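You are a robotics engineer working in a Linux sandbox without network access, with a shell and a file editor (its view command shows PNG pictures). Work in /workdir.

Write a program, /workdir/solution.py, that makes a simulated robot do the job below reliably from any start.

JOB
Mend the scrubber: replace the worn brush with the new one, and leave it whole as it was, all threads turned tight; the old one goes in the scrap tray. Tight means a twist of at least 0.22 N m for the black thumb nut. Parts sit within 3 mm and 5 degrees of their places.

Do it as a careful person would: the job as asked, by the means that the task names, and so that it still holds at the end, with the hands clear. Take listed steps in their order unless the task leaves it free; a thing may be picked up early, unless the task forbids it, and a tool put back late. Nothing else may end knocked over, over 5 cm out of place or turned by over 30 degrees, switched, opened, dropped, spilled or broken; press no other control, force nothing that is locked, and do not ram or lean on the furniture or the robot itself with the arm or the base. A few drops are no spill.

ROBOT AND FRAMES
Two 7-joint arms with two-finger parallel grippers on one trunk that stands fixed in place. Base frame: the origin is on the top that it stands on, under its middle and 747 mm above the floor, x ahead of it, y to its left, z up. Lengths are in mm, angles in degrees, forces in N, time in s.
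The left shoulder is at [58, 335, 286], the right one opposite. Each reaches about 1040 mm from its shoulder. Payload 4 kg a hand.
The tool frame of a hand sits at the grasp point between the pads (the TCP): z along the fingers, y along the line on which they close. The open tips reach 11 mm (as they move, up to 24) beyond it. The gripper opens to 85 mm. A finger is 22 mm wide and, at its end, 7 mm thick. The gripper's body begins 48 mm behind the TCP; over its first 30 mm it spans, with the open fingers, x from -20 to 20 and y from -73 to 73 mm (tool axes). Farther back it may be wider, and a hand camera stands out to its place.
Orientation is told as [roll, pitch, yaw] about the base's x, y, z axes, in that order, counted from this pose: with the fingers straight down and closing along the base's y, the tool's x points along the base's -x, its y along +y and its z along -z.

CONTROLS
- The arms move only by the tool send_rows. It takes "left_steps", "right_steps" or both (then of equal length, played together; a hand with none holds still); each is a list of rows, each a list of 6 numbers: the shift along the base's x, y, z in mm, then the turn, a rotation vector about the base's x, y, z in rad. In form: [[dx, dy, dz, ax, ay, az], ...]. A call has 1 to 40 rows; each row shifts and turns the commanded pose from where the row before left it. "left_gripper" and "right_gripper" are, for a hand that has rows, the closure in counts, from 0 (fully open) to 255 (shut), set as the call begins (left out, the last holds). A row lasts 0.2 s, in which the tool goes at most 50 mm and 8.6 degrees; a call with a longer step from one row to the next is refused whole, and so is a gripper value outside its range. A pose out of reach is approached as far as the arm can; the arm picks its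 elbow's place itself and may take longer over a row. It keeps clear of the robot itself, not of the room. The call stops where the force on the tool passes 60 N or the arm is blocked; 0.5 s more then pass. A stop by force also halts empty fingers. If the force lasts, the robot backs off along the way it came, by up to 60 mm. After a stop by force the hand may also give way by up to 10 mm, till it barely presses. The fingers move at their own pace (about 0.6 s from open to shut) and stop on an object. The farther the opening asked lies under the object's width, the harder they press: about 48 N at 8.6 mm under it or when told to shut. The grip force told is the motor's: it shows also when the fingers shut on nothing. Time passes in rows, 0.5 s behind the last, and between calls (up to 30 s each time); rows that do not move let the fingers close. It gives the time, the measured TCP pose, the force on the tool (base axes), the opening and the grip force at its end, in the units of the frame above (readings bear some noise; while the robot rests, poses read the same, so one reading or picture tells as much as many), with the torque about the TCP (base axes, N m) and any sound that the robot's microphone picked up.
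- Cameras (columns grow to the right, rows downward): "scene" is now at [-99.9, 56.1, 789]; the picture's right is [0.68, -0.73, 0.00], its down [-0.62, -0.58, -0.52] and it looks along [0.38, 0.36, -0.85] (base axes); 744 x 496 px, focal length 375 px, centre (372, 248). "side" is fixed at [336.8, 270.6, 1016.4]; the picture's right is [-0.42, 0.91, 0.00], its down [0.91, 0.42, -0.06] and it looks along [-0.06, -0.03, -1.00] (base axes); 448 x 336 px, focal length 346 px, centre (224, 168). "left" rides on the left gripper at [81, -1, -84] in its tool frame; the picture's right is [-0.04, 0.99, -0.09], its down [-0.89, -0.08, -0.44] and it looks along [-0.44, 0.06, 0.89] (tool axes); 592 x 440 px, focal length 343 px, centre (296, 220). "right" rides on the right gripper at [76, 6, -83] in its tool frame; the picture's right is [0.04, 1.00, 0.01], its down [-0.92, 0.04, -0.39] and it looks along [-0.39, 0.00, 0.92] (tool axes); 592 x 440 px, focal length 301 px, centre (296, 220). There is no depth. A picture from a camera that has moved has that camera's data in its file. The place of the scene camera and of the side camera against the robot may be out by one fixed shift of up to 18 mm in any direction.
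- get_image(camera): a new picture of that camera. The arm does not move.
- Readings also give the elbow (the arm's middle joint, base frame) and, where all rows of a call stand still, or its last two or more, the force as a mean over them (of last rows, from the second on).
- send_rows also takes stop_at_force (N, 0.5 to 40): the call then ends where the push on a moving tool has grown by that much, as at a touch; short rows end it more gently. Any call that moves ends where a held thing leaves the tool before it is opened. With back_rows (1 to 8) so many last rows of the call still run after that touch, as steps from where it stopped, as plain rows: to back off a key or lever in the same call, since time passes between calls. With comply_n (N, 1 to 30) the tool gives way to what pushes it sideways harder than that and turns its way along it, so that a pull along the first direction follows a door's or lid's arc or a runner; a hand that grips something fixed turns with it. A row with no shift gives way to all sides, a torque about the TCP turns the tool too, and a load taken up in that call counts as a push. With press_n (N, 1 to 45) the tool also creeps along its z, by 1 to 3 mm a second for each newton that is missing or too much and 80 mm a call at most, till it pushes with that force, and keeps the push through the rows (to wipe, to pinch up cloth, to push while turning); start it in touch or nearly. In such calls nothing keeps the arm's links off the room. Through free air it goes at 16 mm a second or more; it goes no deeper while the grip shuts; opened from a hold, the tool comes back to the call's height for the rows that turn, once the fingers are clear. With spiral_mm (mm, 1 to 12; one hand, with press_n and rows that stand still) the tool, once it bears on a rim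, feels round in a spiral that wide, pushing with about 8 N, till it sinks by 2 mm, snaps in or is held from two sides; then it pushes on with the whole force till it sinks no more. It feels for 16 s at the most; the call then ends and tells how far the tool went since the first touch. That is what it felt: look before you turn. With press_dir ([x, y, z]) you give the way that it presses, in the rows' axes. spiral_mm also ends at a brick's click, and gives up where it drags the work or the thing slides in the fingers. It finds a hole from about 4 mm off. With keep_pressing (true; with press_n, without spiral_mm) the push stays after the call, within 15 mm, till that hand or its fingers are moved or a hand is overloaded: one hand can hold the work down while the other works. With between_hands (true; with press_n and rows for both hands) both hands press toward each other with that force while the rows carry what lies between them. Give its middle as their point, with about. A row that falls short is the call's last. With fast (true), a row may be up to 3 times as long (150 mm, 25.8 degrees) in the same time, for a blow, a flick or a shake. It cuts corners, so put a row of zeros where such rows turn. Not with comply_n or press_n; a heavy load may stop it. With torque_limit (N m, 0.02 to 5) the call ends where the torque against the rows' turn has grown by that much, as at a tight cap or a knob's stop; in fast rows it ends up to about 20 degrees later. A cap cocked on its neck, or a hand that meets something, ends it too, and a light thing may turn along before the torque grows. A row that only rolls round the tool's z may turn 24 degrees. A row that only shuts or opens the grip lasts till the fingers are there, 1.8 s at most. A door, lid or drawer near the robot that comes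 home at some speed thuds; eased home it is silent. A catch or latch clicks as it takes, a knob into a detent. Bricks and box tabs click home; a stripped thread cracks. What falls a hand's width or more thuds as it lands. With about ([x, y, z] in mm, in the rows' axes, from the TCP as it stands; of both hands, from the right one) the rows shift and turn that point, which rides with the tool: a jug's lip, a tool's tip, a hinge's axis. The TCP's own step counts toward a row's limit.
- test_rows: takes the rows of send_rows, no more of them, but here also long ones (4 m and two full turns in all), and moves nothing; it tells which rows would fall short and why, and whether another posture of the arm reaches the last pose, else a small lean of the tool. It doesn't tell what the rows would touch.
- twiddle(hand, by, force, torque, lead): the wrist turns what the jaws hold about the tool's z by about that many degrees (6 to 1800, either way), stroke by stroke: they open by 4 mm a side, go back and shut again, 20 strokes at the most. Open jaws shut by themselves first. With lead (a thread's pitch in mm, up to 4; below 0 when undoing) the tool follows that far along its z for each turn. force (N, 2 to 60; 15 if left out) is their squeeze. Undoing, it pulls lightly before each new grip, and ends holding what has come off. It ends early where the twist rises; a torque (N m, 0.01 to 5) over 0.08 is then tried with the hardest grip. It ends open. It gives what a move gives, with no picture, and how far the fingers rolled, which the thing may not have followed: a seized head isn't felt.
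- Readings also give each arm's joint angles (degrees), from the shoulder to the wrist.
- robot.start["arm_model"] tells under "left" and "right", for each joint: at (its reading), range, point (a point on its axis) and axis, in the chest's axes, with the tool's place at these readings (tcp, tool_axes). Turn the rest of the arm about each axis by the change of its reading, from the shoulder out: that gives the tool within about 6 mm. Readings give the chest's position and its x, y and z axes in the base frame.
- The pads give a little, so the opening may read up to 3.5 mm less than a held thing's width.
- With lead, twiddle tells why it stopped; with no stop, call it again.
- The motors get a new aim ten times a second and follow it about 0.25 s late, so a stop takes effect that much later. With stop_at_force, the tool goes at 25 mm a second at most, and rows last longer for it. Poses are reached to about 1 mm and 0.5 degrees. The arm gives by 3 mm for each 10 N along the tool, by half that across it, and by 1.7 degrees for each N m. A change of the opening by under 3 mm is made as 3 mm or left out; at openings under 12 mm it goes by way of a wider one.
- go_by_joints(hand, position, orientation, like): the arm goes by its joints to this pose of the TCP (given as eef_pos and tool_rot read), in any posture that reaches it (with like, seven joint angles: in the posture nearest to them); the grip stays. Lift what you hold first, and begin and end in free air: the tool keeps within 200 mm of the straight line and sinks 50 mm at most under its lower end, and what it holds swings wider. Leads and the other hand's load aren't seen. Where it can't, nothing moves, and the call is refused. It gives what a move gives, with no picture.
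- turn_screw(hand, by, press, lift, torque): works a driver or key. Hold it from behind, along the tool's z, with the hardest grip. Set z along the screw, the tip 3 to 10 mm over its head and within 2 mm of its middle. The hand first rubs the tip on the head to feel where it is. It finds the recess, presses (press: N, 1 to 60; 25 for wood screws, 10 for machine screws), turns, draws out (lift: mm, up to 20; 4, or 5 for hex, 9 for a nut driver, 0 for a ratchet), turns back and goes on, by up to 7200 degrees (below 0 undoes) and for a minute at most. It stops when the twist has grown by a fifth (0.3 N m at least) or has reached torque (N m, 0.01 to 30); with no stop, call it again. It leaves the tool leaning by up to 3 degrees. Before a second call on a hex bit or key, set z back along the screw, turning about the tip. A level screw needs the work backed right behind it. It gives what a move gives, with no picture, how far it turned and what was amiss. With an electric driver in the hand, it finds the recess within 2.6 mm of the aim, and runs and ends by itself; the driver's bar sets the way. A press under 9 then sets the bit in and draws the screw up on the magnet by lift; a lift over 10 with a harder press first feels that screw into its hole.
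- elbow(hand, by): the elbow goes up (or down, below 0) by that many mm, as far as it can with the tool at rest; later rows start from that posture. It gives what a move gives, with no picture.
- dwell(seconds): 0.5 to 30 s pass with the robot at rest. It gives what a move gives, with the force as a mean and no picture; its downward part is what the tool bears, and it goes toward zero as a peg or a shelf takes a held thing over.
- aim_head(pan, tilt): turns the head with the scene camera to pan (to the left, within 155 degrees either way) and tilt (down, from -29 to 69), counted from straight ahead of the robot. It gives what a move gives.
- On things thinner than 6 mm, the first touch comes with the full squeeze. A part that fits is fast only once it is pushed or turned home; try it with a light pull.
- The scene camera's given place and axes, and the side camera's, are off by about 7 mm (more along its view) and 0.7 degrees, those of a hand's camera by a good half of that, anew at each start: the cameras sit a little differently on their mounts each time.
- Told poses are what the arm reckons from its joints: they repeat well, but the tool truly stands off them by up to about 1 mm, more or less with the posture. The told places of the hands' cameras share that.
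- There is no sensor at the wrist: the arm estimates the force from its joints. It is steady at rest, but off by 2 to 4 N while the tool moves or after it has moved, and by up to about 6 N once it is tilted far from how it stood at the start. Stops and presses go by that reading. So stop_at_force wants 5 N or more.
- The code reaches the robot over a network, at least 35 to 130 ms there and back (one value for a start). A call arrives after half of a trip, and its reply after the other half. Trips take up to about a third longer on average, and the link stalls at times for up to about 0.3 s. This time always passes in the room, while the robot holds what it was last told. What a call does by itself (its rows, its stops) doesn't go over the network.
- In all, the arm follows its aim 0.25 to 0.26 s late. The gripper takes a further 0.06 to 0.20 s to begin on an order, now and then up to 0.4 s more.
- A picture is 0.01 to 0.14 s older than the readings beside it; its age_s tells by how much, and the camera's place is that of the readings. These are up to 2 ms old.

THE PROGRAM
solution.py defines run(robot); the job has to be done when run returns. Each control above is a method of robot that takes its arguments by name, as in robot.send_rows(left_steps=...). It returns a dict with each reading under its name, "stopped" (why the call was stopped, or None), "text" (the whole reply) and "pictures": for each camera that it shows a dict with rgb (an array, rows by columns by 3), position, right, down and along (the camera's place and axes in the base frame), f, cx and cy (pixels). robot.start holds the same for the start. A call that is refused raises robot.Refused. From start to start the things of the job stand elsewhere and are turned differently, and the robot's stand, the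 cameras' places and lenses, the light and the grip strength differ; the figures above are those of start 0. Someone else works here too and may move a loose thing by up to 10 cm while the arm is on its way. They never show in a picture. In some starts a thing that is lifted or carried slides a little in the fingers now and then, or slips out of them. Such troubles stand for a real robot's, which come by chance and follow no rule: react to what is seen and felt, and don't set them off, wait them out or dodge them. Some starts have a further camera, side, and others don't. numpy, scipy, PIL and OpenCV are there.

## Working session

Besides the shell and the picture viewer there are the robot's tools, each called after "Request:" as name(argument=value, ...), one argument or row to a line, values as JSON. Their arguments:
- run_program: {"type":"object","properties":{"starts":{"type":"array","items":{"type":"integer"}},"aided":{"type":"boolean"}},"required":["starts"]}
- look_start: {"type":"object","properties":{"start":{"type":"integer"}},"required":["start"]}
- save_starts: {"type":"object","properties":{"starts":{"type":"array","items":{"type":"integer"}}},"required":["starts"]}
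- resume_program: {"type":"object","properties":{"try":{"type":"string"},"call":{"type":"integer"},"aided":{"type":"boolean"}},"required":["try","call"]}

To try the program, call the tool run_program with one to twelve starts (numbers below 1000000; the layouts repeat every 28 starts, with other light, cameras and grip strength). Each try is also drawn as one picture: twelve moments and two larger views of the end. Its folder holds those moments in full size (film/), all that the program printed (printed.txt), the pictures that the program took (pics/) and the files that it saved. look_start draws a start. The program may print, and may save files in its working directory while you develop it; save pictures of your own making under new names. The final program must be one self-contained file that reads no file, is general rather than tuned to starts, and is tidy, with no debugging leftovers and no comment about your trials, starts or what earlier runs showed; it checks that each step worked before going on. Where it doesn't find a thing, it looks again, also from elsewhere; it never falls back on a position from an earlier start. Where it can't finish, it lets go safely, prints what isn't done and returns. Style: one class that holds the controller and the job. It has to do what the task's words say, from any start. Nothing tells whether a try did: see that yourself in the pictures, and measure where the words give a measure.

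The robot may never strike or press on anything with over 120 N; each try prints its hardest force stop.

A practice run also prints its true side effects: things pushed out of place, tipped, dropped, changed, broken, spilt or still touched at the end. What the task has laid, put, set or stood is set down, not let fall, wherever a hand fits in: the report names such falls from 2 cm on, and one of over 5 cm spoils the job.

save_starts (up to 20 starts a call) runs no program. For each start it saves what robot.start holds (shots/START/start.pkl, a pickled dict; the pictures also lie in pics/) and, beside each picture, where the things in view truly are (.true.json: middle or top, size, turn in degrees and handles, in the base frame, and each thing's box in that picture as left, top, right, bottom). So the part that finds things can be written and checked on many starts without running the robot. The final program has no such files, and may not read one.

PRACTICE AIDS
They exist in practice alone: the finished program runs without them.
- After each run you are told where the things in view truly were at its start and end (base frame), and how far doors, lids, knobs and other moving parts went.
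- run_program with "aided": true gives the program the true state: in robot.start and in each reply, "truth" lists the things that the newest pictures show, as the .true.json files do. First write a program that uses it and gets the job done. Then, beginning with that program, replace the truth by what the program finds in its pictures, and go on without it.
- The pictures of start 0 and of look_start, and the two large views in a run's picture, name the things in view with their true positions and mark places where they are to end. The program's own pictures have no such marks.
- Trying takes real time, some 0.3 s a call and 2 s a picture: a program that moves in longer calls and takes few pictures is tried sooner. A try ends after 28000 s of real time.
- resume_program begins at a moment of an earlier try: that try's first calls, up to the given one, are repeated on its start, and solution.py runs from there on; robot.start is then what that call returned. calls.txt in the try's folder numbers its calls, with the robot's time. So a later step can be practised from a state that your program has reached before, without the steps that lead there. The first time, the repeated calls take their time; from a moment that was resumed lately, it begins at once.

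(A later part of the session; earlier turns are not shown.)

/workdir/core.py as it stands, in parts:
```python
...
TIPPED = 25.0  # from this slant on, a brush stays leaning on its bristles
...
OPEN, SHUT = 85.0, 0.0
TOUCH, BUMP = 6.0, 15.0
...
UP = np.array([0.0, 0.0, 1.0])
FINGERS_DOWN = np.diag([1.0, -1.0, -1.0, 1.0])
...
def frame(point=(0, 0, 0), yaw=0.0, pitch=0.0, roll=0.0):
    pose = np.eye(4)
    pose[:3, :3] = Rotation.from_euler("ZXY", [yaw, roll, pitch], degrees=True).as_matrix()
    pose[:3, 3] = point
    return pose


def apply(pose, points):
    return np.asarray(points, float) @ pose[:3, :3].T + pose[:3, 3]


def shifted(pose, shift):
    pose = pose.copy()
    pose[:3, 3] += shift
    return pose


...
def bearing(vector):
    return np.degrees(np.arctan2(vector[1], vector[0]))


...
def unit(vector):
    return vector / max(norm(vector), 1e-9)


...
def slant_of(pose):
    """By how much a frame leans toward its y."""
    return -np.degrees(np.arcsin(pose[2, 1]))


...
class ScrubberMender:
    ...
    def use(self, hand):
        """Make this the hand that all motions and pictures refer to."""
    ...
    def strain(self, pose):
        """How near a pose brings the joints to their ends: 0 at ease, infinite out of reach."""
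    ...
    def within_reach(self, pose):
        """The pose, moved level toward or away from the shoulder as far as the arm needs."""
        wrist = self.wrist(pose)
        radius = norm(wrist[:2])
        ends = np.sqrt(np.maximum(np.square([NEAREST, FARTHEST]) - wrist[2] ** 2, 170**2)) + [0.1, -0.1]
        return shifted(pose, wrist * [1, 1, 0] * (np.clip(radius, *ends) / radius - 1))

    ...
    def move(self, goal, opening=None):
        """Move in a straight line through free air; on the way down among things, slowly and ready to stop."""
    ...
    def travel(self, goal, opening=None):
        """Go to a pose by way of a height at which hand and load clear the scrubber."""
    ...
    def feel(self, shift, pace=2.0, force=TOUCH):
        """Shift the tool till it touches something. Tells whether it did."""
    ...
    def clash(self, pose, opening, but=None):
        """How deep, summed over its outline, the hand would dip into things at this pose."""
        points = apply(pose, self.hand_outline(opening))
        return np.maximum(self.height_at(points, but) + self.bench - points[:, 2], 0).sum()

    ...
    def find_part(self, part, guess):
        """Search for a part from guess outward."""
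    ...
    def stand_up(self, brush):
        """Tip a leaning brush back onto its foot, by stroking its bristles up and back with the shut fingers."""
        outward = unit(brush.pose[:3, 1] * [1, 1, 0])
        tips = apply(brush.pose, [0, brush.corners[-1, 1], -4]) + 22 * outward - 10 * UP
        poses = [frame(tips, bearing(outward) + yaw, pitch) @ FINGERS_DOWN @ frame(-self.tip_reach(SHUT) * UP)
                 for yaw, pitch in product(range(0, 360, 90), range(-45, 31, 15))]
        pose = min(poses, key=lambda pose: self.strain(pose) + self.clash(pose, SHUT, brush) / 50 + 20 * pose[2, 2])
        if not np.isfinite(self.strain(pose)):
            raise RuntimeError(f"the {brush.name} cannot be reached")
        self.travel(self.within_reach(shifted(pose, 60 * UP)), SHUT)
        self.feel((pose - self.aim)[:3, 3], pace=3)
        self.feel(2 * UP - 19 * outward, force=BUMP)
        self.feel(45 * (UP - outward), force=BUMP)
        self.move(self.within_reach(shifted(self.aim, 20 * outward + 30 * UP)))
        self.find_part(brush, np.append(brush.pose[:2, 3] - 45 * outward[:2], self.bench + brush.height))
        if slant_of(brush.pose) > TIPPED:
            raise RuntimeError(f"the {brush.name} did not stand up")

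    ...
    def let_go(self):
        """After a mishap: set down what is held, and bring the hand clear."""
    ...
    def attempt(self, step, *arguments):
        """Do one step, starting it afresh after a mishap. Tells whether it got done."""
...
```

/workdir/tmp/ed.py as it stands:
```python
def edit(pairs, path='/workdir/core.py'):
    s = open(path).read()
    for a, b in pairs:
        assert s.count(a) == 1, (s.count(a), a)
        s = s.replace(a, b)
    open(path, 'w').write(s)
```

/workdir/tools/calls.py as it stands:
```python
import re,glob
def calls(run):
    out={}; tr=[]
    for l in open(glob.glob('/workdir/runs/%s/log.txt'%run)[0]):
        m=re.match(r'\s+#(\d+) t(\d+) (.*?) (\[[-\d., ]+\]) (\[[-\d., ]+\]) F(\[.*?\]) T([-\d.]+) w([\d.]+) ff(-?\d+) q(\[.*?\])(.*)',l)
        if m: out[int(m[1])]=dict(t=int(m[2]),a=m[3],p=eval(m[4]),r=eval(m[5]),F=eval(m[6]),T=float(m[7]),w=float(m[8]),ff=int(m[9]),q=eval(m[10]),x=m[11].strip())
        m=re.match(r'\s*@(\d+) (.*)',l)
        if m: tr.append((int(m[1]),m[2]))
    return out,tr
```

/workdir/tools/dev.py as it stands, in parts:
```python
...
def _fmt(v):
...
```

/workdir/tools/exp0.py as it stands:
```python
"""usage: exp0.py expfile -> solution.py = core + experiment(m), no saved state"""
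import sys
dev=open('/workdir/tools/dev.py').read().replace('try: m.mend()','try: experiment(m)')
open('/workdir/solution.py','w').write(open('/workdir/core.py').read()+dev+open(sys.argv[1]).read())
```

View /workdir/tmp/m1.png

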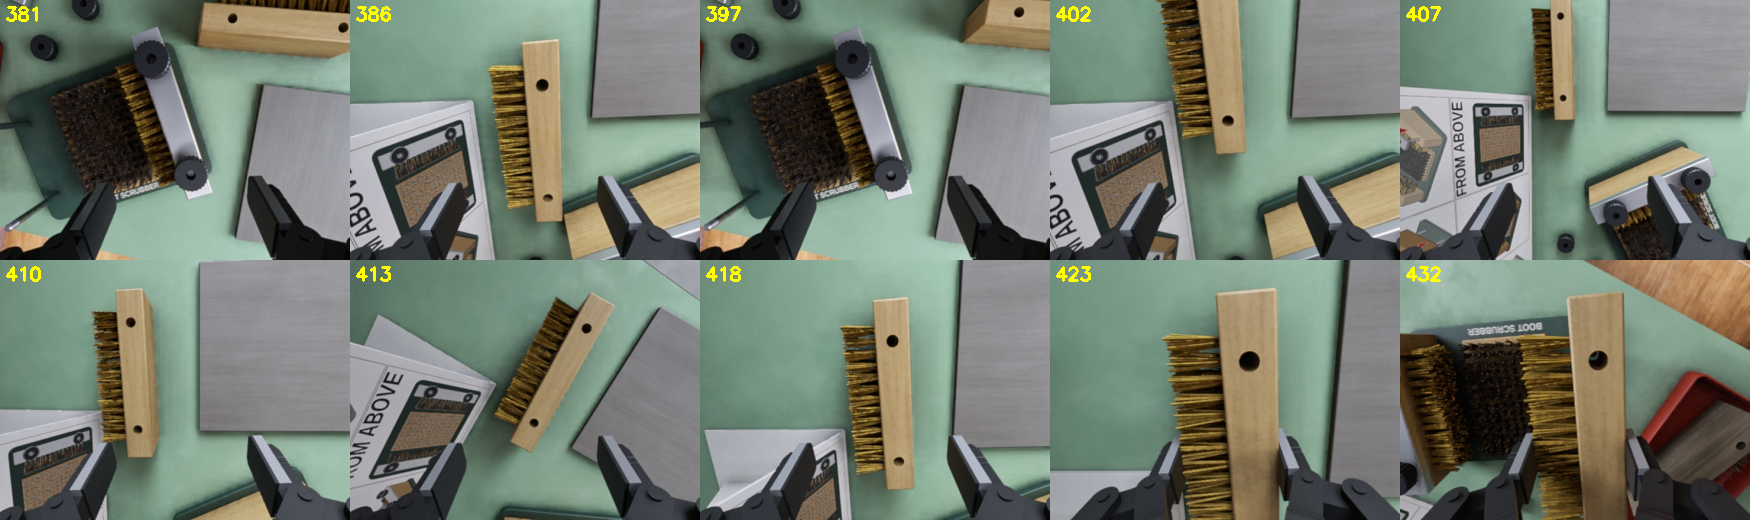

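Request:
run_program(
  starts=[312,313,314,315,316,317,318,319,320,321,322,323],
)

```text
start 312: the program ran to its end; ended at 1505 s after 821 calls; force stops 0; side effects: none; picture: runs/026_start312/film.png
truly, at the start (base frame, mm): scrubber base middle [289.0, -385.0, 42.0], turned -87.0 degrees; new brush middle [312.0, -677.0, 32.0], turned 133.0 degrees; clamp bar middle [283.0, -281.0, 73.0], turned -87.0 degrees; side brush middle [293.0, -474.0, 36.0], turned 93.0 degrees; clamp bar middle [294.0, -488.0, 73.0], turned 93.0 degrees; black thumb nut middle [227.0, -284.0, 88.0], turned -87.0 degrees; black thumb nut middle [339.0, -278.0, 88.0], turned -87.0 degrees; black thumb nut middle [238.0, -491.0, 88.0], turned -87.0 degrees; black thumb nut middle [350.0, -485.0, 88.0], turned -87.0 degrees; worn brush middle [284.0, -289.0, 36.0], turned -87.0 degrees; scrub scrap top [192.0, -98.0, -3.0], turned -85.0 degrees; spares board middle [310.0, -672.0, -3.0], turned -104.0 degrees; boot scrubber leaflet middle [561.0, -318.0, 116.0], turned -97.0 degrees
truly, at the end (base frame, mm): scrubber base middle [289.0, -384.0, 42.0], turned -87.0 degrees; new brush middle [284.0, -295.0, 36.0], turned -87.0 degrees; clamp bar middle [285.0, -280.0, 73.0], turned -87.0 degrees; side brush middle [293.0, -474.0, 36.0], turned 93.0 degrees; clamp bar middle [294.0, -488.0, 73.0], turned 93.0 degrees; black thumb nut middle [228.0, -284.0, 88.0], turned -114.0 degrees; black thumb nut middle [340.0, -278.0, 88.0], turned -59.0 degrees; black thumb nut middle [238.0, -491.0, 88.0], turned -110.0 degrees; black thumb nut middle [350.0, -485.0, 88.0], turned -114.0 degrees; worn brush middle [192.0, -98.0, 29.0], turned -86.0 degrees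; scrub scrap top [192.0, -98.0, -3.0], turned -85.0 degrees; spares board middle [310.0, -672.0, -3.0], turned -104.0 degrees; boot scrubber leaflet middle [561.0, -318.0, 116.0], turned -97.0 degrees
Mishap: the new brush slipped out of the fingers.
Mishap: the new brush did not stand up.
Mishap: the new brush did not stand up.
Mishap: the new brush slipped out of the fingers.
The scrubber is mended.

start 313: the program ran to its end; ended at 1157 s after 661 calls; force stops 0; side effects: none; picture: runs/026_start313/film.png
truly, at the start (base frame, mm): scrubber base middle [520.0, -498.0, 43.0], turned -43.0 degrees; new brush middle [778.0, -681.0, 34.0], turned -108.0 degrees; clamp bar middle [444.0, -429.0, 74.0], turned -43.0 degrees; side brush middle [584.0, -557.0, 37.0], turned 137.0 degrees; clamp bar middle [595.0, -567.0, 73.0], turned 137.0 degrees; black thumb nut middle [407.0, -469.0, 90.0], turned 74.0 degrees; black thumb nut middle [482.0, -388.0, 90.0], turned 77.0 degrees; black thumb nut middle [557.0, -607.0, 88.0], turned -43.0 degrees; black thumb nut middle [632.0, -526.0, 88.0], turned -43.0 degrees; worn brush middle [450.0, -434.0, 37.0], turned -43.0 degrees; scrub scrap top [278.0, -336.0, -1.0], turned -34.0 degrees; scrap tray middle [278.0, -336.0, 10.0], turned -34.0 degrees
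truly, at the end (base frame, mm): scrubber base middle [519.0, -497.0, 43.0], turned -42.0 degrees; new brush middle [455.0, -437.0, 37.0], turned -42.0 degrees; clamp bar middle [444.0, -427.0, 73.0], turned -42.0 degrees; side brush middle [584.0, -556.0, 37.0], turned 138.0 degrees; clamp bar middle [594.0, -565.0, 73.0], turned 138.0 degrees; black thumb nut middle [407.0, -469.0, 88.0], turned 45.0 degrees; black thumb nut middle [481.0, -387.0, 88.0], turned 10.0 degrees; black thumb nut middle [557.0, -606.0, 88.0], turned -66.0 degrees; black thumb nut middle [632.0, -525.0, 88.0], turned -58.0 degrees; worn brush middle [293.0, -325.0, 29.0], turned 134.0 degrees; scrub scrap top [278.0, -336.0, -1.0], turned -34.0 degrees; spares board middle [801.0, -649.0, -1.0], turned -47.0 degrees
The scrubber is mended.

start 314: the program ran to its end; ended at 1094 s after 621 calls; force stops 0; side effects: none; picture: runs/026_start314/film.png
truly, at the start (base frame, mm): scrubber base middle [522.0, -393.0, 42.0], turned -62.0 degrees; new brush middle [724.0, -640.0, 34.0], turned 127.0 degrees; clamp bar middle [477.0, -309.0, 71.0], turned -62.0 degrees; side brush middle [561.0, -466.0, 37.0], turned 118.0 degrees; clamp bar middle [567.0, -478.0, 71.0], turned 118.0 degrees; black thumb nut middle [431.0, -334.0, 86.0], turned -26.0 degrees; black thumb nut middle [523.0, -285.0, 85.0], turned -62.0 degrees; black thumb nut middle [522.0, -502.0, 85.0], turned -62.0 degrees; black thumb nut middle [613.0, -453.0, 85.0], turned -62.0 degrees; worn brush middle [480.0, -315.0, 37.0], turned -62.0 degrees; scrub scrap top [277.0, -253.0, 1.0], turned -48.0 degrees; boot scrubber leaflet middle [733.0, -211.0, 120.0], turned -50.0 degrees; spares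 board middle [704.0, -664.0, 1.0], turned -49.0 degrees; scrap tray middle [277.0, -253.0, 13.0], turned -48.0 degrees
truly, at the end (base frame, mm): scrubber base middle [522.0, -393.0, 42.0], turned -62.0 degrees; new brush middle [484.0, -321.0, 37.0], turned -62.0 degrees; clamp bar middle [477.0, -309.0, 71.0], turned -62.0 degrees; side brush middle [561.0, -466.0, 37.0], turned 118.0 degrees; clamp bar middle [567.0, -478.0, 71.0], turned 118.0 degrees; black thumb nut middle [431.0, -333.0, 85.0], turned -103.0 degrees; black thumb nut middle [523.0, -284.0, 85.0], turned -43.0 degrees; black thumb nut middle [522.0, -502.0, 85.0], turned -87.0 degrees; black thumb nut middle [613.0, -453.0, 85.0], turned -81.0 degrees; worn brush middle [297.0, -261.0, 30.0], turned 144.0 degrees; scrub scrap top [277.0, -253.0, 1.0], turned -48.0 degrees; spares board middle [704.0, -664.0, 1.0], turned -49.0 degrees; boot scrubber leaflet middle [733.0, -211.0, 120.0], turned -50.0 degrees
The scrubber is mended.

start 315: the program ran to its end; ended at 1199 s after 717 calls; force stops 0; side effects: none; picture: runs/026_start315/film.png
truly, at the start (base frame, mm): scrubber base middle [534.0, 508.0, 40.0], turned 32.0 degrees; new brush middle [810.0, 729.0, 32.0], turned -117.0 degrees; clamp bar middle [454.0, 457.0, 68.0], turned 32.0 degrees; side brush middle [604.0, 551.0, 35.0], turned -148.0 degrees; clamp bar middle [615.0, 558.0, 68.0], turned -148.0 degrees; black thumb nut middle [481.0, 414.0, 83.0], turned -78.0 degrees; black thumb nut middle [426.0, 501.0, 84.0], turned -123.0 degrees; black thumb nut middle [642.0, 515.0, 82.0], turned 32.0 degrees; black thumb nut middle [588.0, 602.0, 82.0], turned 32.0 degrees; worn brush middle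 [460.0, 461.0, 35.0], turned 32.0 degrees; scrub scrap top [410.0, 248.0, -1.0], turned 42.0 degrees; boot scrubber leaflet middle [315.0, 724.0, 124.0], turned 42.0 degrees; scrap tray middle [410.0, 248.0, 12.0], turned 42.0 degrees
truly, at the end (base frame, mm): scrubber base middle [534.0, 508.0, 40.0], turned 32.0 degrees; new brush middle [464.0, 464.0, 35.0], turned 32.0 degrees; clamp bar middle [454.0, 458.0, 68.0], turned 32.0 degrees; side brush middle [604.0, 551.0, 35.0], turned -148.0 degrees; clamp bar middle [615.0, 558.0, 68.0], turned -148.0 degrees; black thumb nut middle [481.0, 414.0, 82.0], turned 59.0 degrees; black thumb nut middle [426.0, 501.0, 82.0], turned -160.0 degrees; black thumb nut middle [642.0, 514.0, 82.0], turned 8.0 degrees; black thumb nut middle [587.0, 602.0, 82.0], turned 14.0 degrees; worn brush middle [411.0, 249.0, 28.0], turned 42.0 degrees; scrub scrap top [410.0, 248.0, -1.0], turned 42.0 degrees; spares board middle [811.0, 711.0, -1.0], turned 57.0 degrees; boot scrubber leaflet middle [315.0, 724.0, 124.0], turned 42.0 degrees
Mishap: the clamp bar does not sit in the fingers as it should.
The scrubber is mended.

start 316: the program ran to its end; ended at 1482 s after 796 calls; force stops 0; side effects: none; picture: runs/026_start316/film.png
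truly, at the start (base frame, mm): scrubber base middle [373.0, -377.0, 47.0], turned -31.0 degrees; new brush middle [602.0, -500.0, 38.0], turned 149.0 degrees; clamp bar middle [286.0, -324.0, 78.0], turned -31.0 degrees; side brush middle [448.0, -423.0, 42.0], turned 149.0 degrees; clamp bar middle [460.0, -430.0, 78.0], turned 149.0 degrees; black thumb nut middle [257.0, -371.0, 92.0], turned -31.0 degrees; black thumb nut middle [315.0, -277.0, 93.0], turned 101.0 degrees; black thumb nut middle [431.0, -477.0, 92.0], turned -31.0 degrees; black thumb nut middle [488.0, -383.0, 92.0], turned -31.0 degrees; worn brush middle [292.0, -328.0, 42.0], turned -31.0 degrees; scrub scrap top [197.0, -172.0, 3.0], turned -63.0 degrees; boot scrubber leaflet middle [564.0, -74.0, 129.0], turned -42.0 degrees; spares board middle [611.0, -521.0, 3.0], turned -35.0 degrees
truly, at the end (base frame, mm): scrubber base middle [373.0, -377.0, 47.0], turned -32.0 degrees; new brush middle [298.0, -331.0, 42.0], turned -31.0 degrees; clamp bar middle [286.0, -324.0, 78.0], turned -31.0 degrees; side brush middle [448.0, -423.0, 42.0], turned 148.0 degrees; clamp bar middle [459.0, -430.0, 78.0], turned 148.0 degrees; black thumb nut middle [257.0, -371.0, 92.0], turned 86.0 degrees; black thumb nut middle [315.0, -277.0, 92.0], turned -39.0 degrees; black thumb nut middle [431.0, -477.0, 92.0], turned -50.0 degrees; black thumb nut middle [488.0, -383.0, 92.0], turned -48.0 degrees; worn brush middle [184.0, -148.0, 34.0], turned -63.0 degrees; scrub scrap top [197.0, -172.0, 3.0], turned -63.0 degrees; spares board middle [611.0, -520.0, 3.0], turned -35.0 degrees
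Mishap: the fingers met something at the clamp bar.
Mishap: the thumb nut does not sit in the fingers as it should.
Mishap: the thumb nut does not sit in the fingers as it should.
The scrubber is mended.

start 317: the program ran to its end; ended at 1411 s after 782 calls; force stops 0; side effects: none; picture: runs/026_start317/film.png
truly, at the start (base frame, mm): scrubber base middle [502.0, -477.0, 35.0], turned -46.0 degrees; new brush middle [766.0, -718.0, 28.0], turned -75.0 degrees; clamp bar middle [437.0, -409.0, 64.0], turned -46.0 degrees; side brush middle [559.0, -535.0, 30.0], turned 134.0 degrees; clamp bar middle [568.0, -544.0, 64.0], turned 134.0 degrees; black thumb nut middle [400.0, -445.0, 78.0], turned -134.0 degrees; black thumb nut middle [474.0, -374.0, 77.0], turned -46.0 degrees; black thumb nut middle [531.0, -580.0, 77.0], turned -46.0 degrees; black thumb nut middle [604.0, -509.0, 77.0], turned -46.0 degrees; worn brush middle [442.0, -414.0, 30.0], turned -46.0 degrees; scrub scrap top [315.0, -358.0, -5.0], turned -47.0 degrees; boot scrubber leaflet middle [743.0, -214.0, 116.0], turned -55.0 degrees; scrap tray middle [315.0, -358.0, 6.0], turned -47.0 degrees
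truly, at the end (base frame, mm): scrubber base middle [502.0, -476.0, 35.0], turned -46.0 degrees; new brush middle [446.0, -417.0, 30.0], turned -47.0 degrees; clamp bar middle [437.0, -408.0, 64.0], turned -46.0 degrees; side brush middle [558.0, -534.0, 30.0], turned 134.0 degrees; clamp bar middle [567.0, -543.0, 64.0], turned 134.0 degrees; black thumb nut middle [400.0, -444.0, 77.0], turned 71.0 degrees; black thumb nut middle [473.0, -373.0, 77.0], turned -61.0 degrees; black thumb nut middle [531.0, -579.0, 77.0], turned -68.0 degrees; black thumb nut middle [604.0, -508.0, 77.0], turned -63.0 degrees; worn brush middle [315.0, -356.0, 23.0], turned 134.0 degrees; scrub scrap top [315.0, -358.0, -5.0], turned -47.0 degrees; spares board middle [719.0, -683.0, -4.0], turned -38.0 degrees; scrap tray middle [315.0, -358.0, 6.0], turned -47.0 degrees
Mishap: the new brush slipped out of the fingers.
Mishap: the clamp bar does not sit in the fingers as it should.
The scrubber is mended.

start 318: the program ran to its end; ended at 1291 s after 753 calls; force stops 0; side effects: none; picture: runs/026_start318/film.png
truly, at the start (base frame, mm): scrubber base middle [431.0, -566.0, 38.0], turned -48.0 degrees; new brush middle [616.0, -753.0, 30.0], turned -84.0 degrees; clamp bar middle [366.0, -494.0, 68.0], turned -48.0 degrees; side brush middle [488.0, -628.0, 33.0], turned 132.0 degrees; clamp bar middle [497.0, -637.0, 68.0], turned 132.0 degrees; black thumb nut middle [327.0, -530.0, 82.0], turned -48.0 degrees; black thumb nut middle [405.0, -459.0, 83.0], turned -11.0 degrees; black thumb nut middle [458.0, -673.0, 82.0], turned -48.0 degrees; black thumb nut middle [536.0, -602.0, 82.0], turned -48.0 degrees; worn brush middle [371.0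, -499.0, 33.0], turned -48.0 degrees; scrub scrap top [276.0, -297.0, -3.0], turned -52.0 degrees; boot scrubber leaflet middle [664.0, -348.0, 122.0], turned -47.0 degrees; scrap tray middle [276.0, -297.0, 9.0], turned -52.0 degrees
truly, at the end (base frame, mm): scrubber base middle [431.0, -566.0, 38.0], turned -48.0 degrees; new brush middle [375.0, -504.0, 33.0], turned -48.0 degrees; clamp bar middle [367.0, -494.0, 68.0], turned -48.0 degrees; side brush middle [488.0, -628.0, 33.0], turned 132.0 degrees; clamp bar middle [497.0, -637.0, 68.0], turned 132.0 degrees; black thumb nut middle [327.0, -530.0, 82.0], turned -27.0 degrees; black thumb nut middle [404.0, -459.0, 82.0], turned -58.0 degrees; black thumb nut middle [458.0, -673.0, 82.0], turned -65.0 degrees; black thumb nut middle [536.0, -602.0, 82.0], turned -63.0 degrees; worn brush middle [297.0, -297.0, 26.0], turned 140.0 degrees; scrub scrap top [277.0, -297.0, -3.0], turned -52.0 degrees; spares board middle [644.0, -739.0, -3.0], turned -39.0 degrees; boot scrubber leaflet middle [664.0, -348.0, 122.0], turned -47.0 degrees
Mishap: the clamp bar slipped out of the fingers.
Mishap: the clamp bar does not sit in the fingers as it should.
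Mishap: the clamp bar slipped out of the fingers.
Mishap: the thumb nut does not sit in the fingers as it should.
The scrubber is mended.

start 319: the program ran to its end; ended at 1107 s after 616 calls; force stops 0; side effects: none; picture: runs/026_start319/film.png
truly, at the start (base frame, mm): scrubber base middle [438.0, 203.0, 41.0], turned 29.0 degrees; new brush middle [761.0, 353.0, 32.0], turned -4.0 degrees; clamp bar middle [348.0, 153.0, 72.0], turned 29.0 degrees; side brush middle [517.0, 246.0, 35.0], turned -151.0 degrees; clamp bar middle [529.0, 253.0, 72.0], turned -151.0 degrees; black thumb nut middle [375.0, 104.0, 88.0], turned 75.0 degrees; black thumb nut middle [321.0, 202.0, 87.0], turned 29.0 degrees; black thumb nut middle [556.0, 204.0, 87.0], turned 29.0 degrees; black thumb nut middle [502.0, 302.0, 87.0], turned 29.0 degrees; worn brush middle [354.0, 157.0, 35.0], turned 29.0 degrees; scrub scrap top [257.0, -22.0, -4.0], turned 13.0 degrees; boot scrubber leaflet middle [322.0, 453.0, 124.0], turned 23.0 degrees; scrap tray middle [257.0, -22.0, 8.0], turned 13.0 degrees; spares board middle [717.0, 315.0, -4.0], turned 16.0 degrees
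truly, at the end (base frame, mm): scrubber base middle [438.0, 203.0, 41.0], turned 29.0 degrees; new brush middle [361.0, 159.0, 35.0], turned 29.0 degrees; clamp bar middle [349.0, 152.0, 72.0], turned 29.0 degrees; side brush middle [517.0, 246.0, 35.0], turned -151.0 degrees; clamp bar middle [529.0, 253.0, 72.0], turned -151.0 degrees; black thumb nut middle [375.0, 104.0, 87.0], turned 149.0 degrees; black thumb nut middle [321.0, 202.0, 87.0], turned 75.0 degrees; black thumb nut middle [556.0, 204.0, 87.0], turned 9.0 degrees; black thumb nut middle [502.0, 302.0, 87.0], turned 14.0 degrees; worn brush middle [257.0, -20.0, 27.0], turned 13.0 degrees; scrub scrap top [257.0, -22.0, -4.0], turned 13.0 degrees; spares board middle [718.0, 315.0, -4.0], turned 16.0 degrees; boot scrubber leaflet middle [322.0, 453.0, 124.0], turned 23.0 degrees
The scrubber is mended.

start 320: the program ran to its end; ended at 1229 s after 658 calls; force stops 0; side effects: none; picture: runs/026_start320/film.png
truly, at the start (base frame, mm): scrubber base middle [603.0, -426.0, 40.0], turned -38.0 degrees; new brush middle [857.0, -649.0, 31.0], turned -59.0 degrees; clamp bar middle [525.0, -365.0, 70.0], turned -38.0 degrees; side brush middle [671.0, -478.0, 35.0], turned 142.0 degrees; clamp bar middle [682.0, -487.0, 70.0], turned 142.0 degrees; black thumb nut middle [492.0, -407.0, 85.0], turned -96.0 degrees; black thumb nut middle [558.0, -322.0, 84.0], turned -38.0 degrees; black thumb nut middle [649.0, -529.0, 84.0], turned -38.0 degrees; black thumb nut middle [715.0, -444.0, 84.0], turned -38.0 degrees; worn brush middle [530.0, -369.0, 35.0], turned -38.0 degrees; scrub scrap top [305.0, -371.0, -3.0], turned -6.0 degrees; scrap tray middle [305.0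, -371.0, 8.0], turned -6.0 degrees
truly, at the end (base frame, mm): scrubber base middle [603.0, -426.0, 40.0], turned -38.0 degrees; new brush middle [536.0, -373.0, 35.0], turned -38.0 degrees; clamp bar middle [525.0, -366.0, 70.0], turned -38.0 degrees; side brush middle [671.0, -478.0, 35.0], turned 142.0 degrees; clamp bar middle [682.0, -487.0, 70.0], turned 142.0 degrees; black thumb nut middle [492.0, -407.0, 84.0], turned -85.0 degrees; black thumb nut middle [558.0, -322.0, 84.0], turned 54.0 degrees; black thumb nut middle [649.0, -529.0, 84.0], turned -64.0 degrees; black thumb nut middle [715.0, -444.0, 84.0], turned -50.0 degrees; worn brush middle [338.0, -377.0, 27.0], turned -6.0 degrees; scrub scrap top [305.0, -371.0, -3.0], turned -6.0 degrees; spares board middle [838.0, -654.0, -3.0], turned -64.0 degrees; boot scrubber leaflet middle [806.0, -221.0, 120.0], turned -30.0 degrees
The scrubber is mended.

start 321: the program ran to its end; ended at 1189 s after 675 calls; force stops 0; side effects: none; picture: runs/026_start321/film.png
truly, at the start (base frame, mm): scrubber base middle [550.0, -403.0, 47.0], turned 1.0 degrees; new brush middle [746.0, -641.0, 37.0], turned -78.0 degrees; clamp bar middle [449.0, -405.0, 77.0], turned 1.0 degrees; side brush middle [638.0, -401.0, 41.0], turned -179.0 degrees; clamp bar middle [652.0, -400.0, 77.0], turned -179.0 degrees; black thumb nut middle [450.0, -460.0, 94.0], turned 172.0 degrees; black thumb nut middle [447.0, -350.0, 92.0], turned 1.0 degrees; black thumb nut middle [654.0, -455.0, 92.0], turned 1.0 degrees; black thumb nut middle [651.0, -345.0, 92.0], turned 1.0 degrees; worn brush middle [456.0, -405.0, 41.0], turned 1.0 degrees; scrub scrap top [293.0, -344.0, 3.0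], turned -25.0 degrees; boot scrubber leaflet middle [739.0, -147.0, 126.0], turned -30.0 degrees; scrap tray middle [293.0, -344.0, 16.0], turned -25.0 degrees
truly, at the end (base frame, mm): scrubber base middle [550.0, -402.0, 47.0], turned 1.0 degrees; new brush middle [463.0, -404.0, 41.0], turned 1.0 degrees; clamp bar middle [449.0, -405.0, 77.0], turned 1.0 degrees; side brush middle [638.0, -401.0, 41.0], turned -179.0 degrees; clamp bar middle [652.0, -400.0, 77.0], turned -179.0 degrees; black thumb nut middle [450.0, -460.0, 92.0], turned 37.0 degrees; black thumb nut middle [448.0, -349.0, 92.0], turned 37.0 degrees; black thumb nut middle [653.0, -455.0, 92.0], turned -19.0 degrees; black thumb nut middle [651.0, -345.0, 92.0], turned -14.0 degrees; worn brush middle [321.0, -362.0, 34.0], turned -24.0 degrees; scrub scrap top [293.0, -344.0, 3.0], turned -25.0 degrees; spares board middle [790.0, -629.0, 3.0], turned -39.0 degrees; boot scrubber leaflet middle [739.0, -147.0, 126.0], turned -30.0 degrees
The scrubber is mended.

start 322: the program ran to its end; ended at 1176 s after 693 calls; force stops 0; side effects: none; picture: runs/026_start322/film.png
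truly, at the start (base frame, mm): scrubber base middle [567.0, -543.0, 42.0], turned -31.0 degrees; new brush middle [837.0, -681.0, 34.0], turned 63.0 degrees; clamp bar middle [489.0, -496.0, 70.0], turned -31.0 degrees; side brush middle [634.0, -585.0, 37.0], turned 149.0 degrees; clamp bar middle [645.0, -591.0, 70.0], turned 149.0 degrees; black thumb nut middle [463.0, -538.0, 84.0], turned 5.0 degrees; black thumb nut middle [515.0, -453.0, 83.0], turned -31.0 degrees; black thumb nut middle [619.0, -634.0, 83.0], turned -31.0 degrees; black thumb nut middle [671.0, -549.0, 83.0], turned -31.0 degrees; worn brush middle [494.0, -499.0, 37.0], turned -31.0 degrees; scrub scrap top [346.0, -352.0, 3.0], turned -34.0 degrees; scrap tray middle [346.0, -352.0, 14.0], turned -34.0 degrees; yellow t-shirt middle [214.0, 7.0, 25.0], its own corners (two of the hem, then the upper outer ends) [[230.0, 18.0, 0.0], [163.0, 22.0, 0.0], [121.0, 24.0, 4.0], [311.0, 22.0, 0.0]], the middle of its top edge [118.0, 71.0, 0.0], 24% lying open; boot scrubber leaflet middle [772.0, -273.0, 122.0], turned -37.0 degrees
truly, at the end (base frame, mm): scrubber base middle [567.0, -543.0, 42.0], turned -31.0 degrees; new brush middle [500.0, -502.0, 37.0], turned -31.0 degrees; clamp bar middle [488.0, -496.0, 70.0], turned -31.0 degrees; side brush middle [634.0, -585.0, 37.0], turned 149.0 degrees; clamp bar middle [645.0, -591.0, 70.0], turned 149.0 degrees; black thumb nut middle [463.0, -538.0, 83.0], turned 7.0 degrees; black thumb nut middle [515.0, -453.0, 83.0], turned 80.0 degrees; black thumb nut middle [619.0, -633.0, 83.0], turned -49.0 degrees; black thumb nut middle [671.0, -549.0, 83.0], turned -52.0 degrees; worn brush middle [351.0, -346.0, 30.0], turned -34.0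 degrees; scrub scrap top [346.0, -352.0, 3.0], turned -34.0 degrees; spares board middle [828.0, -708.0, 3.0], turned -36.0 degrees; boot scrubber leaflet middle [772.0, -273.0, 122.0], turned -37.0 degrees
The scrubber is mended.

start 323: the program ran to its end; ended at 1133 s after 667 calls; force stops 0; side effects: none; picture: runs/026_start323/film.png
truly, at the start (base frame, mm): scrubber base middle [554.0, -432.0, 43.0], turned -41.0 degrees; new brush middle [733.0, -630.0, 36.0], turned -48.0 degrees; clamp bar middle [483.0, -371.0, 72.0], turned -41.0 degrees; side brush middle [615.0, -484.0, 39.0], turned 139.0 degrees; clamp bar middle [625.0, -492.0, 72.0], turned 139.0 degrees; black thumb nut middle [450.0, -409.0, 87.0], turned 37.0 degrees; black thumb nut middle [516.0, -332.0, 85.0], turned -41.0 degrees; black thumb nut middle [592.0, -531.0, 85.0], turned -41.0 degrees; black thumb nut middle [658.0, -454.0, 85.0], turned -41.0 degrees; worn brush middle [488.0, -375.0, 39.0], turned -41.0 degrees; scrub scrap top [310.0, -345.0, 4.0], turned -16.0 degrees; scrap tray middle [310.0, -345.0, 15.0], turned -16.0 degrees; boot scrubber leaflet middle [747.0, -179.0, 123.0], turned -51.0 degrees
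truly, at the end (base frame, mm): scrubber base middle [554.0, -432.0, 43.0], turned -41.0 degrees; new brush middle [492.0, -379.0, 39.0], turned -41.0 degrees; clamp bar middle [483.0, -371.0, 72.0], turned -41.0 degrees; side brush middle [615.0, -484.0, 39.0], turned 139.0 degrees; clamp bar middle [625.0, -492.0, 72.0], turned 139.0 degrees; black thumb nut middle [450.0, -409.0, 85.0], turned 37.0 degrees; black thumb nut middle [516.0, -332.0, 85.0], turned -31.0 degrees; black thumb nut middle [592.0, -531.0, 85.0], turned -61.0 degrees; black thumb nut middle [658.0, -454.0, 85.0], turned -62.0 degrees; worn brush middle [332.0, -361.0, 32.0], turned -10.0 degrees; scrub scrap top [310.0, -345.0, 4.0], turned -16.0 degrees; spares board middle [769.0, -620.0, 4.0], turned -41.0 degrees; boot scrubber leaflet middle [747.0, -179.0, 123.0], turned -51.0 degrees; scrap tray middle [310.0, -345.0, 15.0], turned -16.0 degrees
The scrubber is mended.
```

```bash
cd /workdir; grep -n "Mishap\|stand_up\|find_part.new" runs/026_start312/log.txt | cut -c1-170; python3 - <<'E'
import sys; sys.path.insert(0,'tools')
from calls import calls
c,tr=calls('026_start312')
for n,v in c.items():
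    if v['w']<1 and 'go_by' not in v['a']: print(n,v['a'],v['p'],v['r'],v['F'],v['x'][:60])
E
```

```text
99:  @85 find_part[new brush,[ 321.32 -686.67   63.59]] ->  new brush<321.1 -686.8 63.5 y42.6 t0.0>
403:@341 Mishap: the new brush slipped out of the fingers.
428:  @364 find_part[new brush<321.4 -687.7 85.5 y42.8 t0.4>,[ 321.43 -687.69   55.59]] ->  new brush<294.6 -658.3 58.1 y42.5 t35.0>
446:  @381 find_part[new brush<294.6 -658.3 58.1 y42.5 t35.0>,[ 324.85 -691.62   55.59]] ->  new brush<301.3 -667.5 58.0 y42.6 t35.0>
447:@381 Mishap: the new brush did not stand up.
468:  @400 find_part[new brush<301.3 -667.5 58.0 y42.6 t35.0>,[ 331.89 -700.52   55.59]] ->  new brush<309.1 -675.6 58.4 y42.1 t35.0>
469:@400 Mishap: the new brush did not stand up.
490:  @419 find_part[new brush<309.1 -675.6 58.4 y42.1 t35.0>,[ 339.2  -709.01   55.59]] ->  new brush<345.2 -715.4 62.7 y41.9 t0.0>
491:  @419 stand_up[new brush<309.1 -675.6 58.4 y42.1 t35.0>] ->  
510:@432 Mishap: the new brush slipped out of the fingers.
526:  @446 find_part[new brush<345.0 -716.3 155.2 y41.8 t0.2>,[ 344.97 -716.3    55.59]] ->  new brush<349.3 -723.1 64.9 y41.6 t0.0>
366 [15.0, 255, 7] [258.3, -618.5, 104.4] [0.0, 0.0, 132.3] [-0.6, 0.3, 0.6] 
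367 [6.0, 20] [258.2, -618.2, 44.9] [0.0, -0.1, 132.3] [-0.8, 0.8, 0.1] 
368 [15.0, 10] [270.9, -631.9, 46.6] [0.0, -0.1, 132.3] [-1.8, 2.0, -0.1] 
369 [15.0, 32] [301.1, -665.3, 91.6] [0.0, 0.0, 132.3] [-0.8, 2.0, -1.0] 
370 [3] [287.4, -650.6, 121.7] [0.0, 0.0, 132.3] [0.1, -0.1, -0.3] 
371 [2] [287.8, -650.9, 146.8] [0.0, 0.0, 132.3] [0.4, 1.2, -0.3] 
385 [15.0, 255, 7] [263.9, -627.6, 104.9] [0.0, 0.0, 132.7] [-3.2, 0.7, 1.8] 
386 [6.0, 21] [264.3, -627.7, 45.2] [0.0, 0.0, 132.7] [0.3, 0.3, 0.9] 
387 [15.0, 10] [276.5, -641.4, 47.3] [0.0, 0.0, 132.7] [-2.0, 1.9, 0.0] 
388 [15.0, 32] [307.9, -674.4, 91.8] [0.0, 0.0, 132.7] [-2.0, 1.5, 0.1] 
389 [3] [293.6, -659.9, 122.7] [0.0, 0.1, 132.7] [0.2, 0.3, 0.0] 
390 [2] [294.0, -660.1, 146.9] [0.0, 0.1, 132.7] [-1.1, 0.6, -1.4] 
404 [15.0, 255, 7] [272.8, -635.5, 105.6] [0.4, -0.1, 132.0] [-0.3, -0.5, 1.3] 
405 [6.0, 21] [272.5, -635.7, 45.4] [0.4, -0.1, 132.0] [-0.9, 0.3, -0.6] 
406 [15.0, 10] [285.8, -649.3, 47.5] [0.4, -0.2, 132.0] [-1.0, 1.6, 1.4] 
407 [15.0, 32] [315.7, -683.3, 92.6] [0.4, -0.1, 132.0] [-0.6, 1.8, 0.2] 
408 [3] [302.4, -668.1, 123.2] [0.4, 0.0, 132.0] [-1.4, 1.1, -0.5] 
409 [2] [302.7, -668.6, 146.9] [0.2, 0.2, 132.0] [-1.9, -0.3, -0.1] 
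432 [6] [335.8, -705.7, 152.8] [0.1, 0.2, -138.2] [-0.8, -0.3, -0.3] ['stopped in row 4 (right hand): the held thing left the too
```

```bash
cd /workdir/tmp && python3 - <<'E'
from ed import edit
s=open('/workdir/core.py').read()
a=s.index('        outward = unit(brush.pose'); b=s.index('        self.find_part(brush, np.append')
edit([(s[a:b],'''        outward = unit(brush.pose[:3, 1] * [1, 1, 0])
        start = apply(brush.pose, [0, brush.corners[-1, 1], -4]) + 22 * outward
        poses = [frame(start, bearing(outward) + yaw, pitch) @ FINGERS_DOWN
                 for yaw, pitch in product(range(0, 360, 90), range(-45, 31, 15))]
        pose = min(poses, key=lambda pose: self.strain(pose) + self.clash(pose, SHUT, brush) / 50
                   + 20 * pose[:3, 2] @ (UP + outward / 2))
        if not np.isfinite(self.strain(pose)):
            raise RuntimeError(f"the {brush.name} cannot be reached")
        self.travel(self.within_reach(pose @ frame(-70 * UP)), SHUT)
        self.feel((pose - self.aim)[:3, 3], pace=3)
        self.feel(2 * UP - 17 * outward, force=BUMP)
        self.feel(55 * UP - 32 * outward, force=BUMP)
        self.move(self.within_reach(shifted(self.aim, 20 * outward + 30 * UP)))
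''')])
E
cat > x3.py <<'E'

def experiment(m):
    m.use('right')
    for st in (m.measure_scrubber, m.survey_bench, m.find_new_brush): m.attempt(st)
    b = m.new
    def cycle():
        if slant_of(b.pose) < TIPPED:
            out = unit(b.pose[:3, 1] * [1, 1, 0])
            tips = apply(b.pose, [0, b.corners[0, 1] - 20, -12])
            poses = [frame(tips, bearing(out) + yaw, pitch) @ FINGERS_DOWN @ frame(-24 * UP) for yaw, pitch in product(range(0, 360, 90), range(-45, 31, 15))]
            pose = min(poses, key=lambda pose: m.strain(pose) + m.clash(pose, SHUT, b) / 50 + 20 * pose[2, 2])
            m.travel(m.within_reach(shifted(pose, 40 * UP)), SHUT)
            m.feel((pose - m.aim)[:3, 3], pace=3)
            m.feel(38 * out, force=BUMP)
            m.move(m.within_reach(shifted(m.aim, 40 * UP)))
            m.find_part(b, b.pose[:3, 3] + 20 * out)
        print('tipped', _fmt(b.pose))
        if slant_of(b.pose) > TIPPED:
            m.stand_up(b); print('stood', _fmt(b.pose))
    for _ in range(4):
        try: cycle()
        except RuntimeError as e: print(e); m.let_go()
E
cd .. && python3 tools/exp0.py tmp/x3.py && python3 -c "import solution"
```

```text
(no output)
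```

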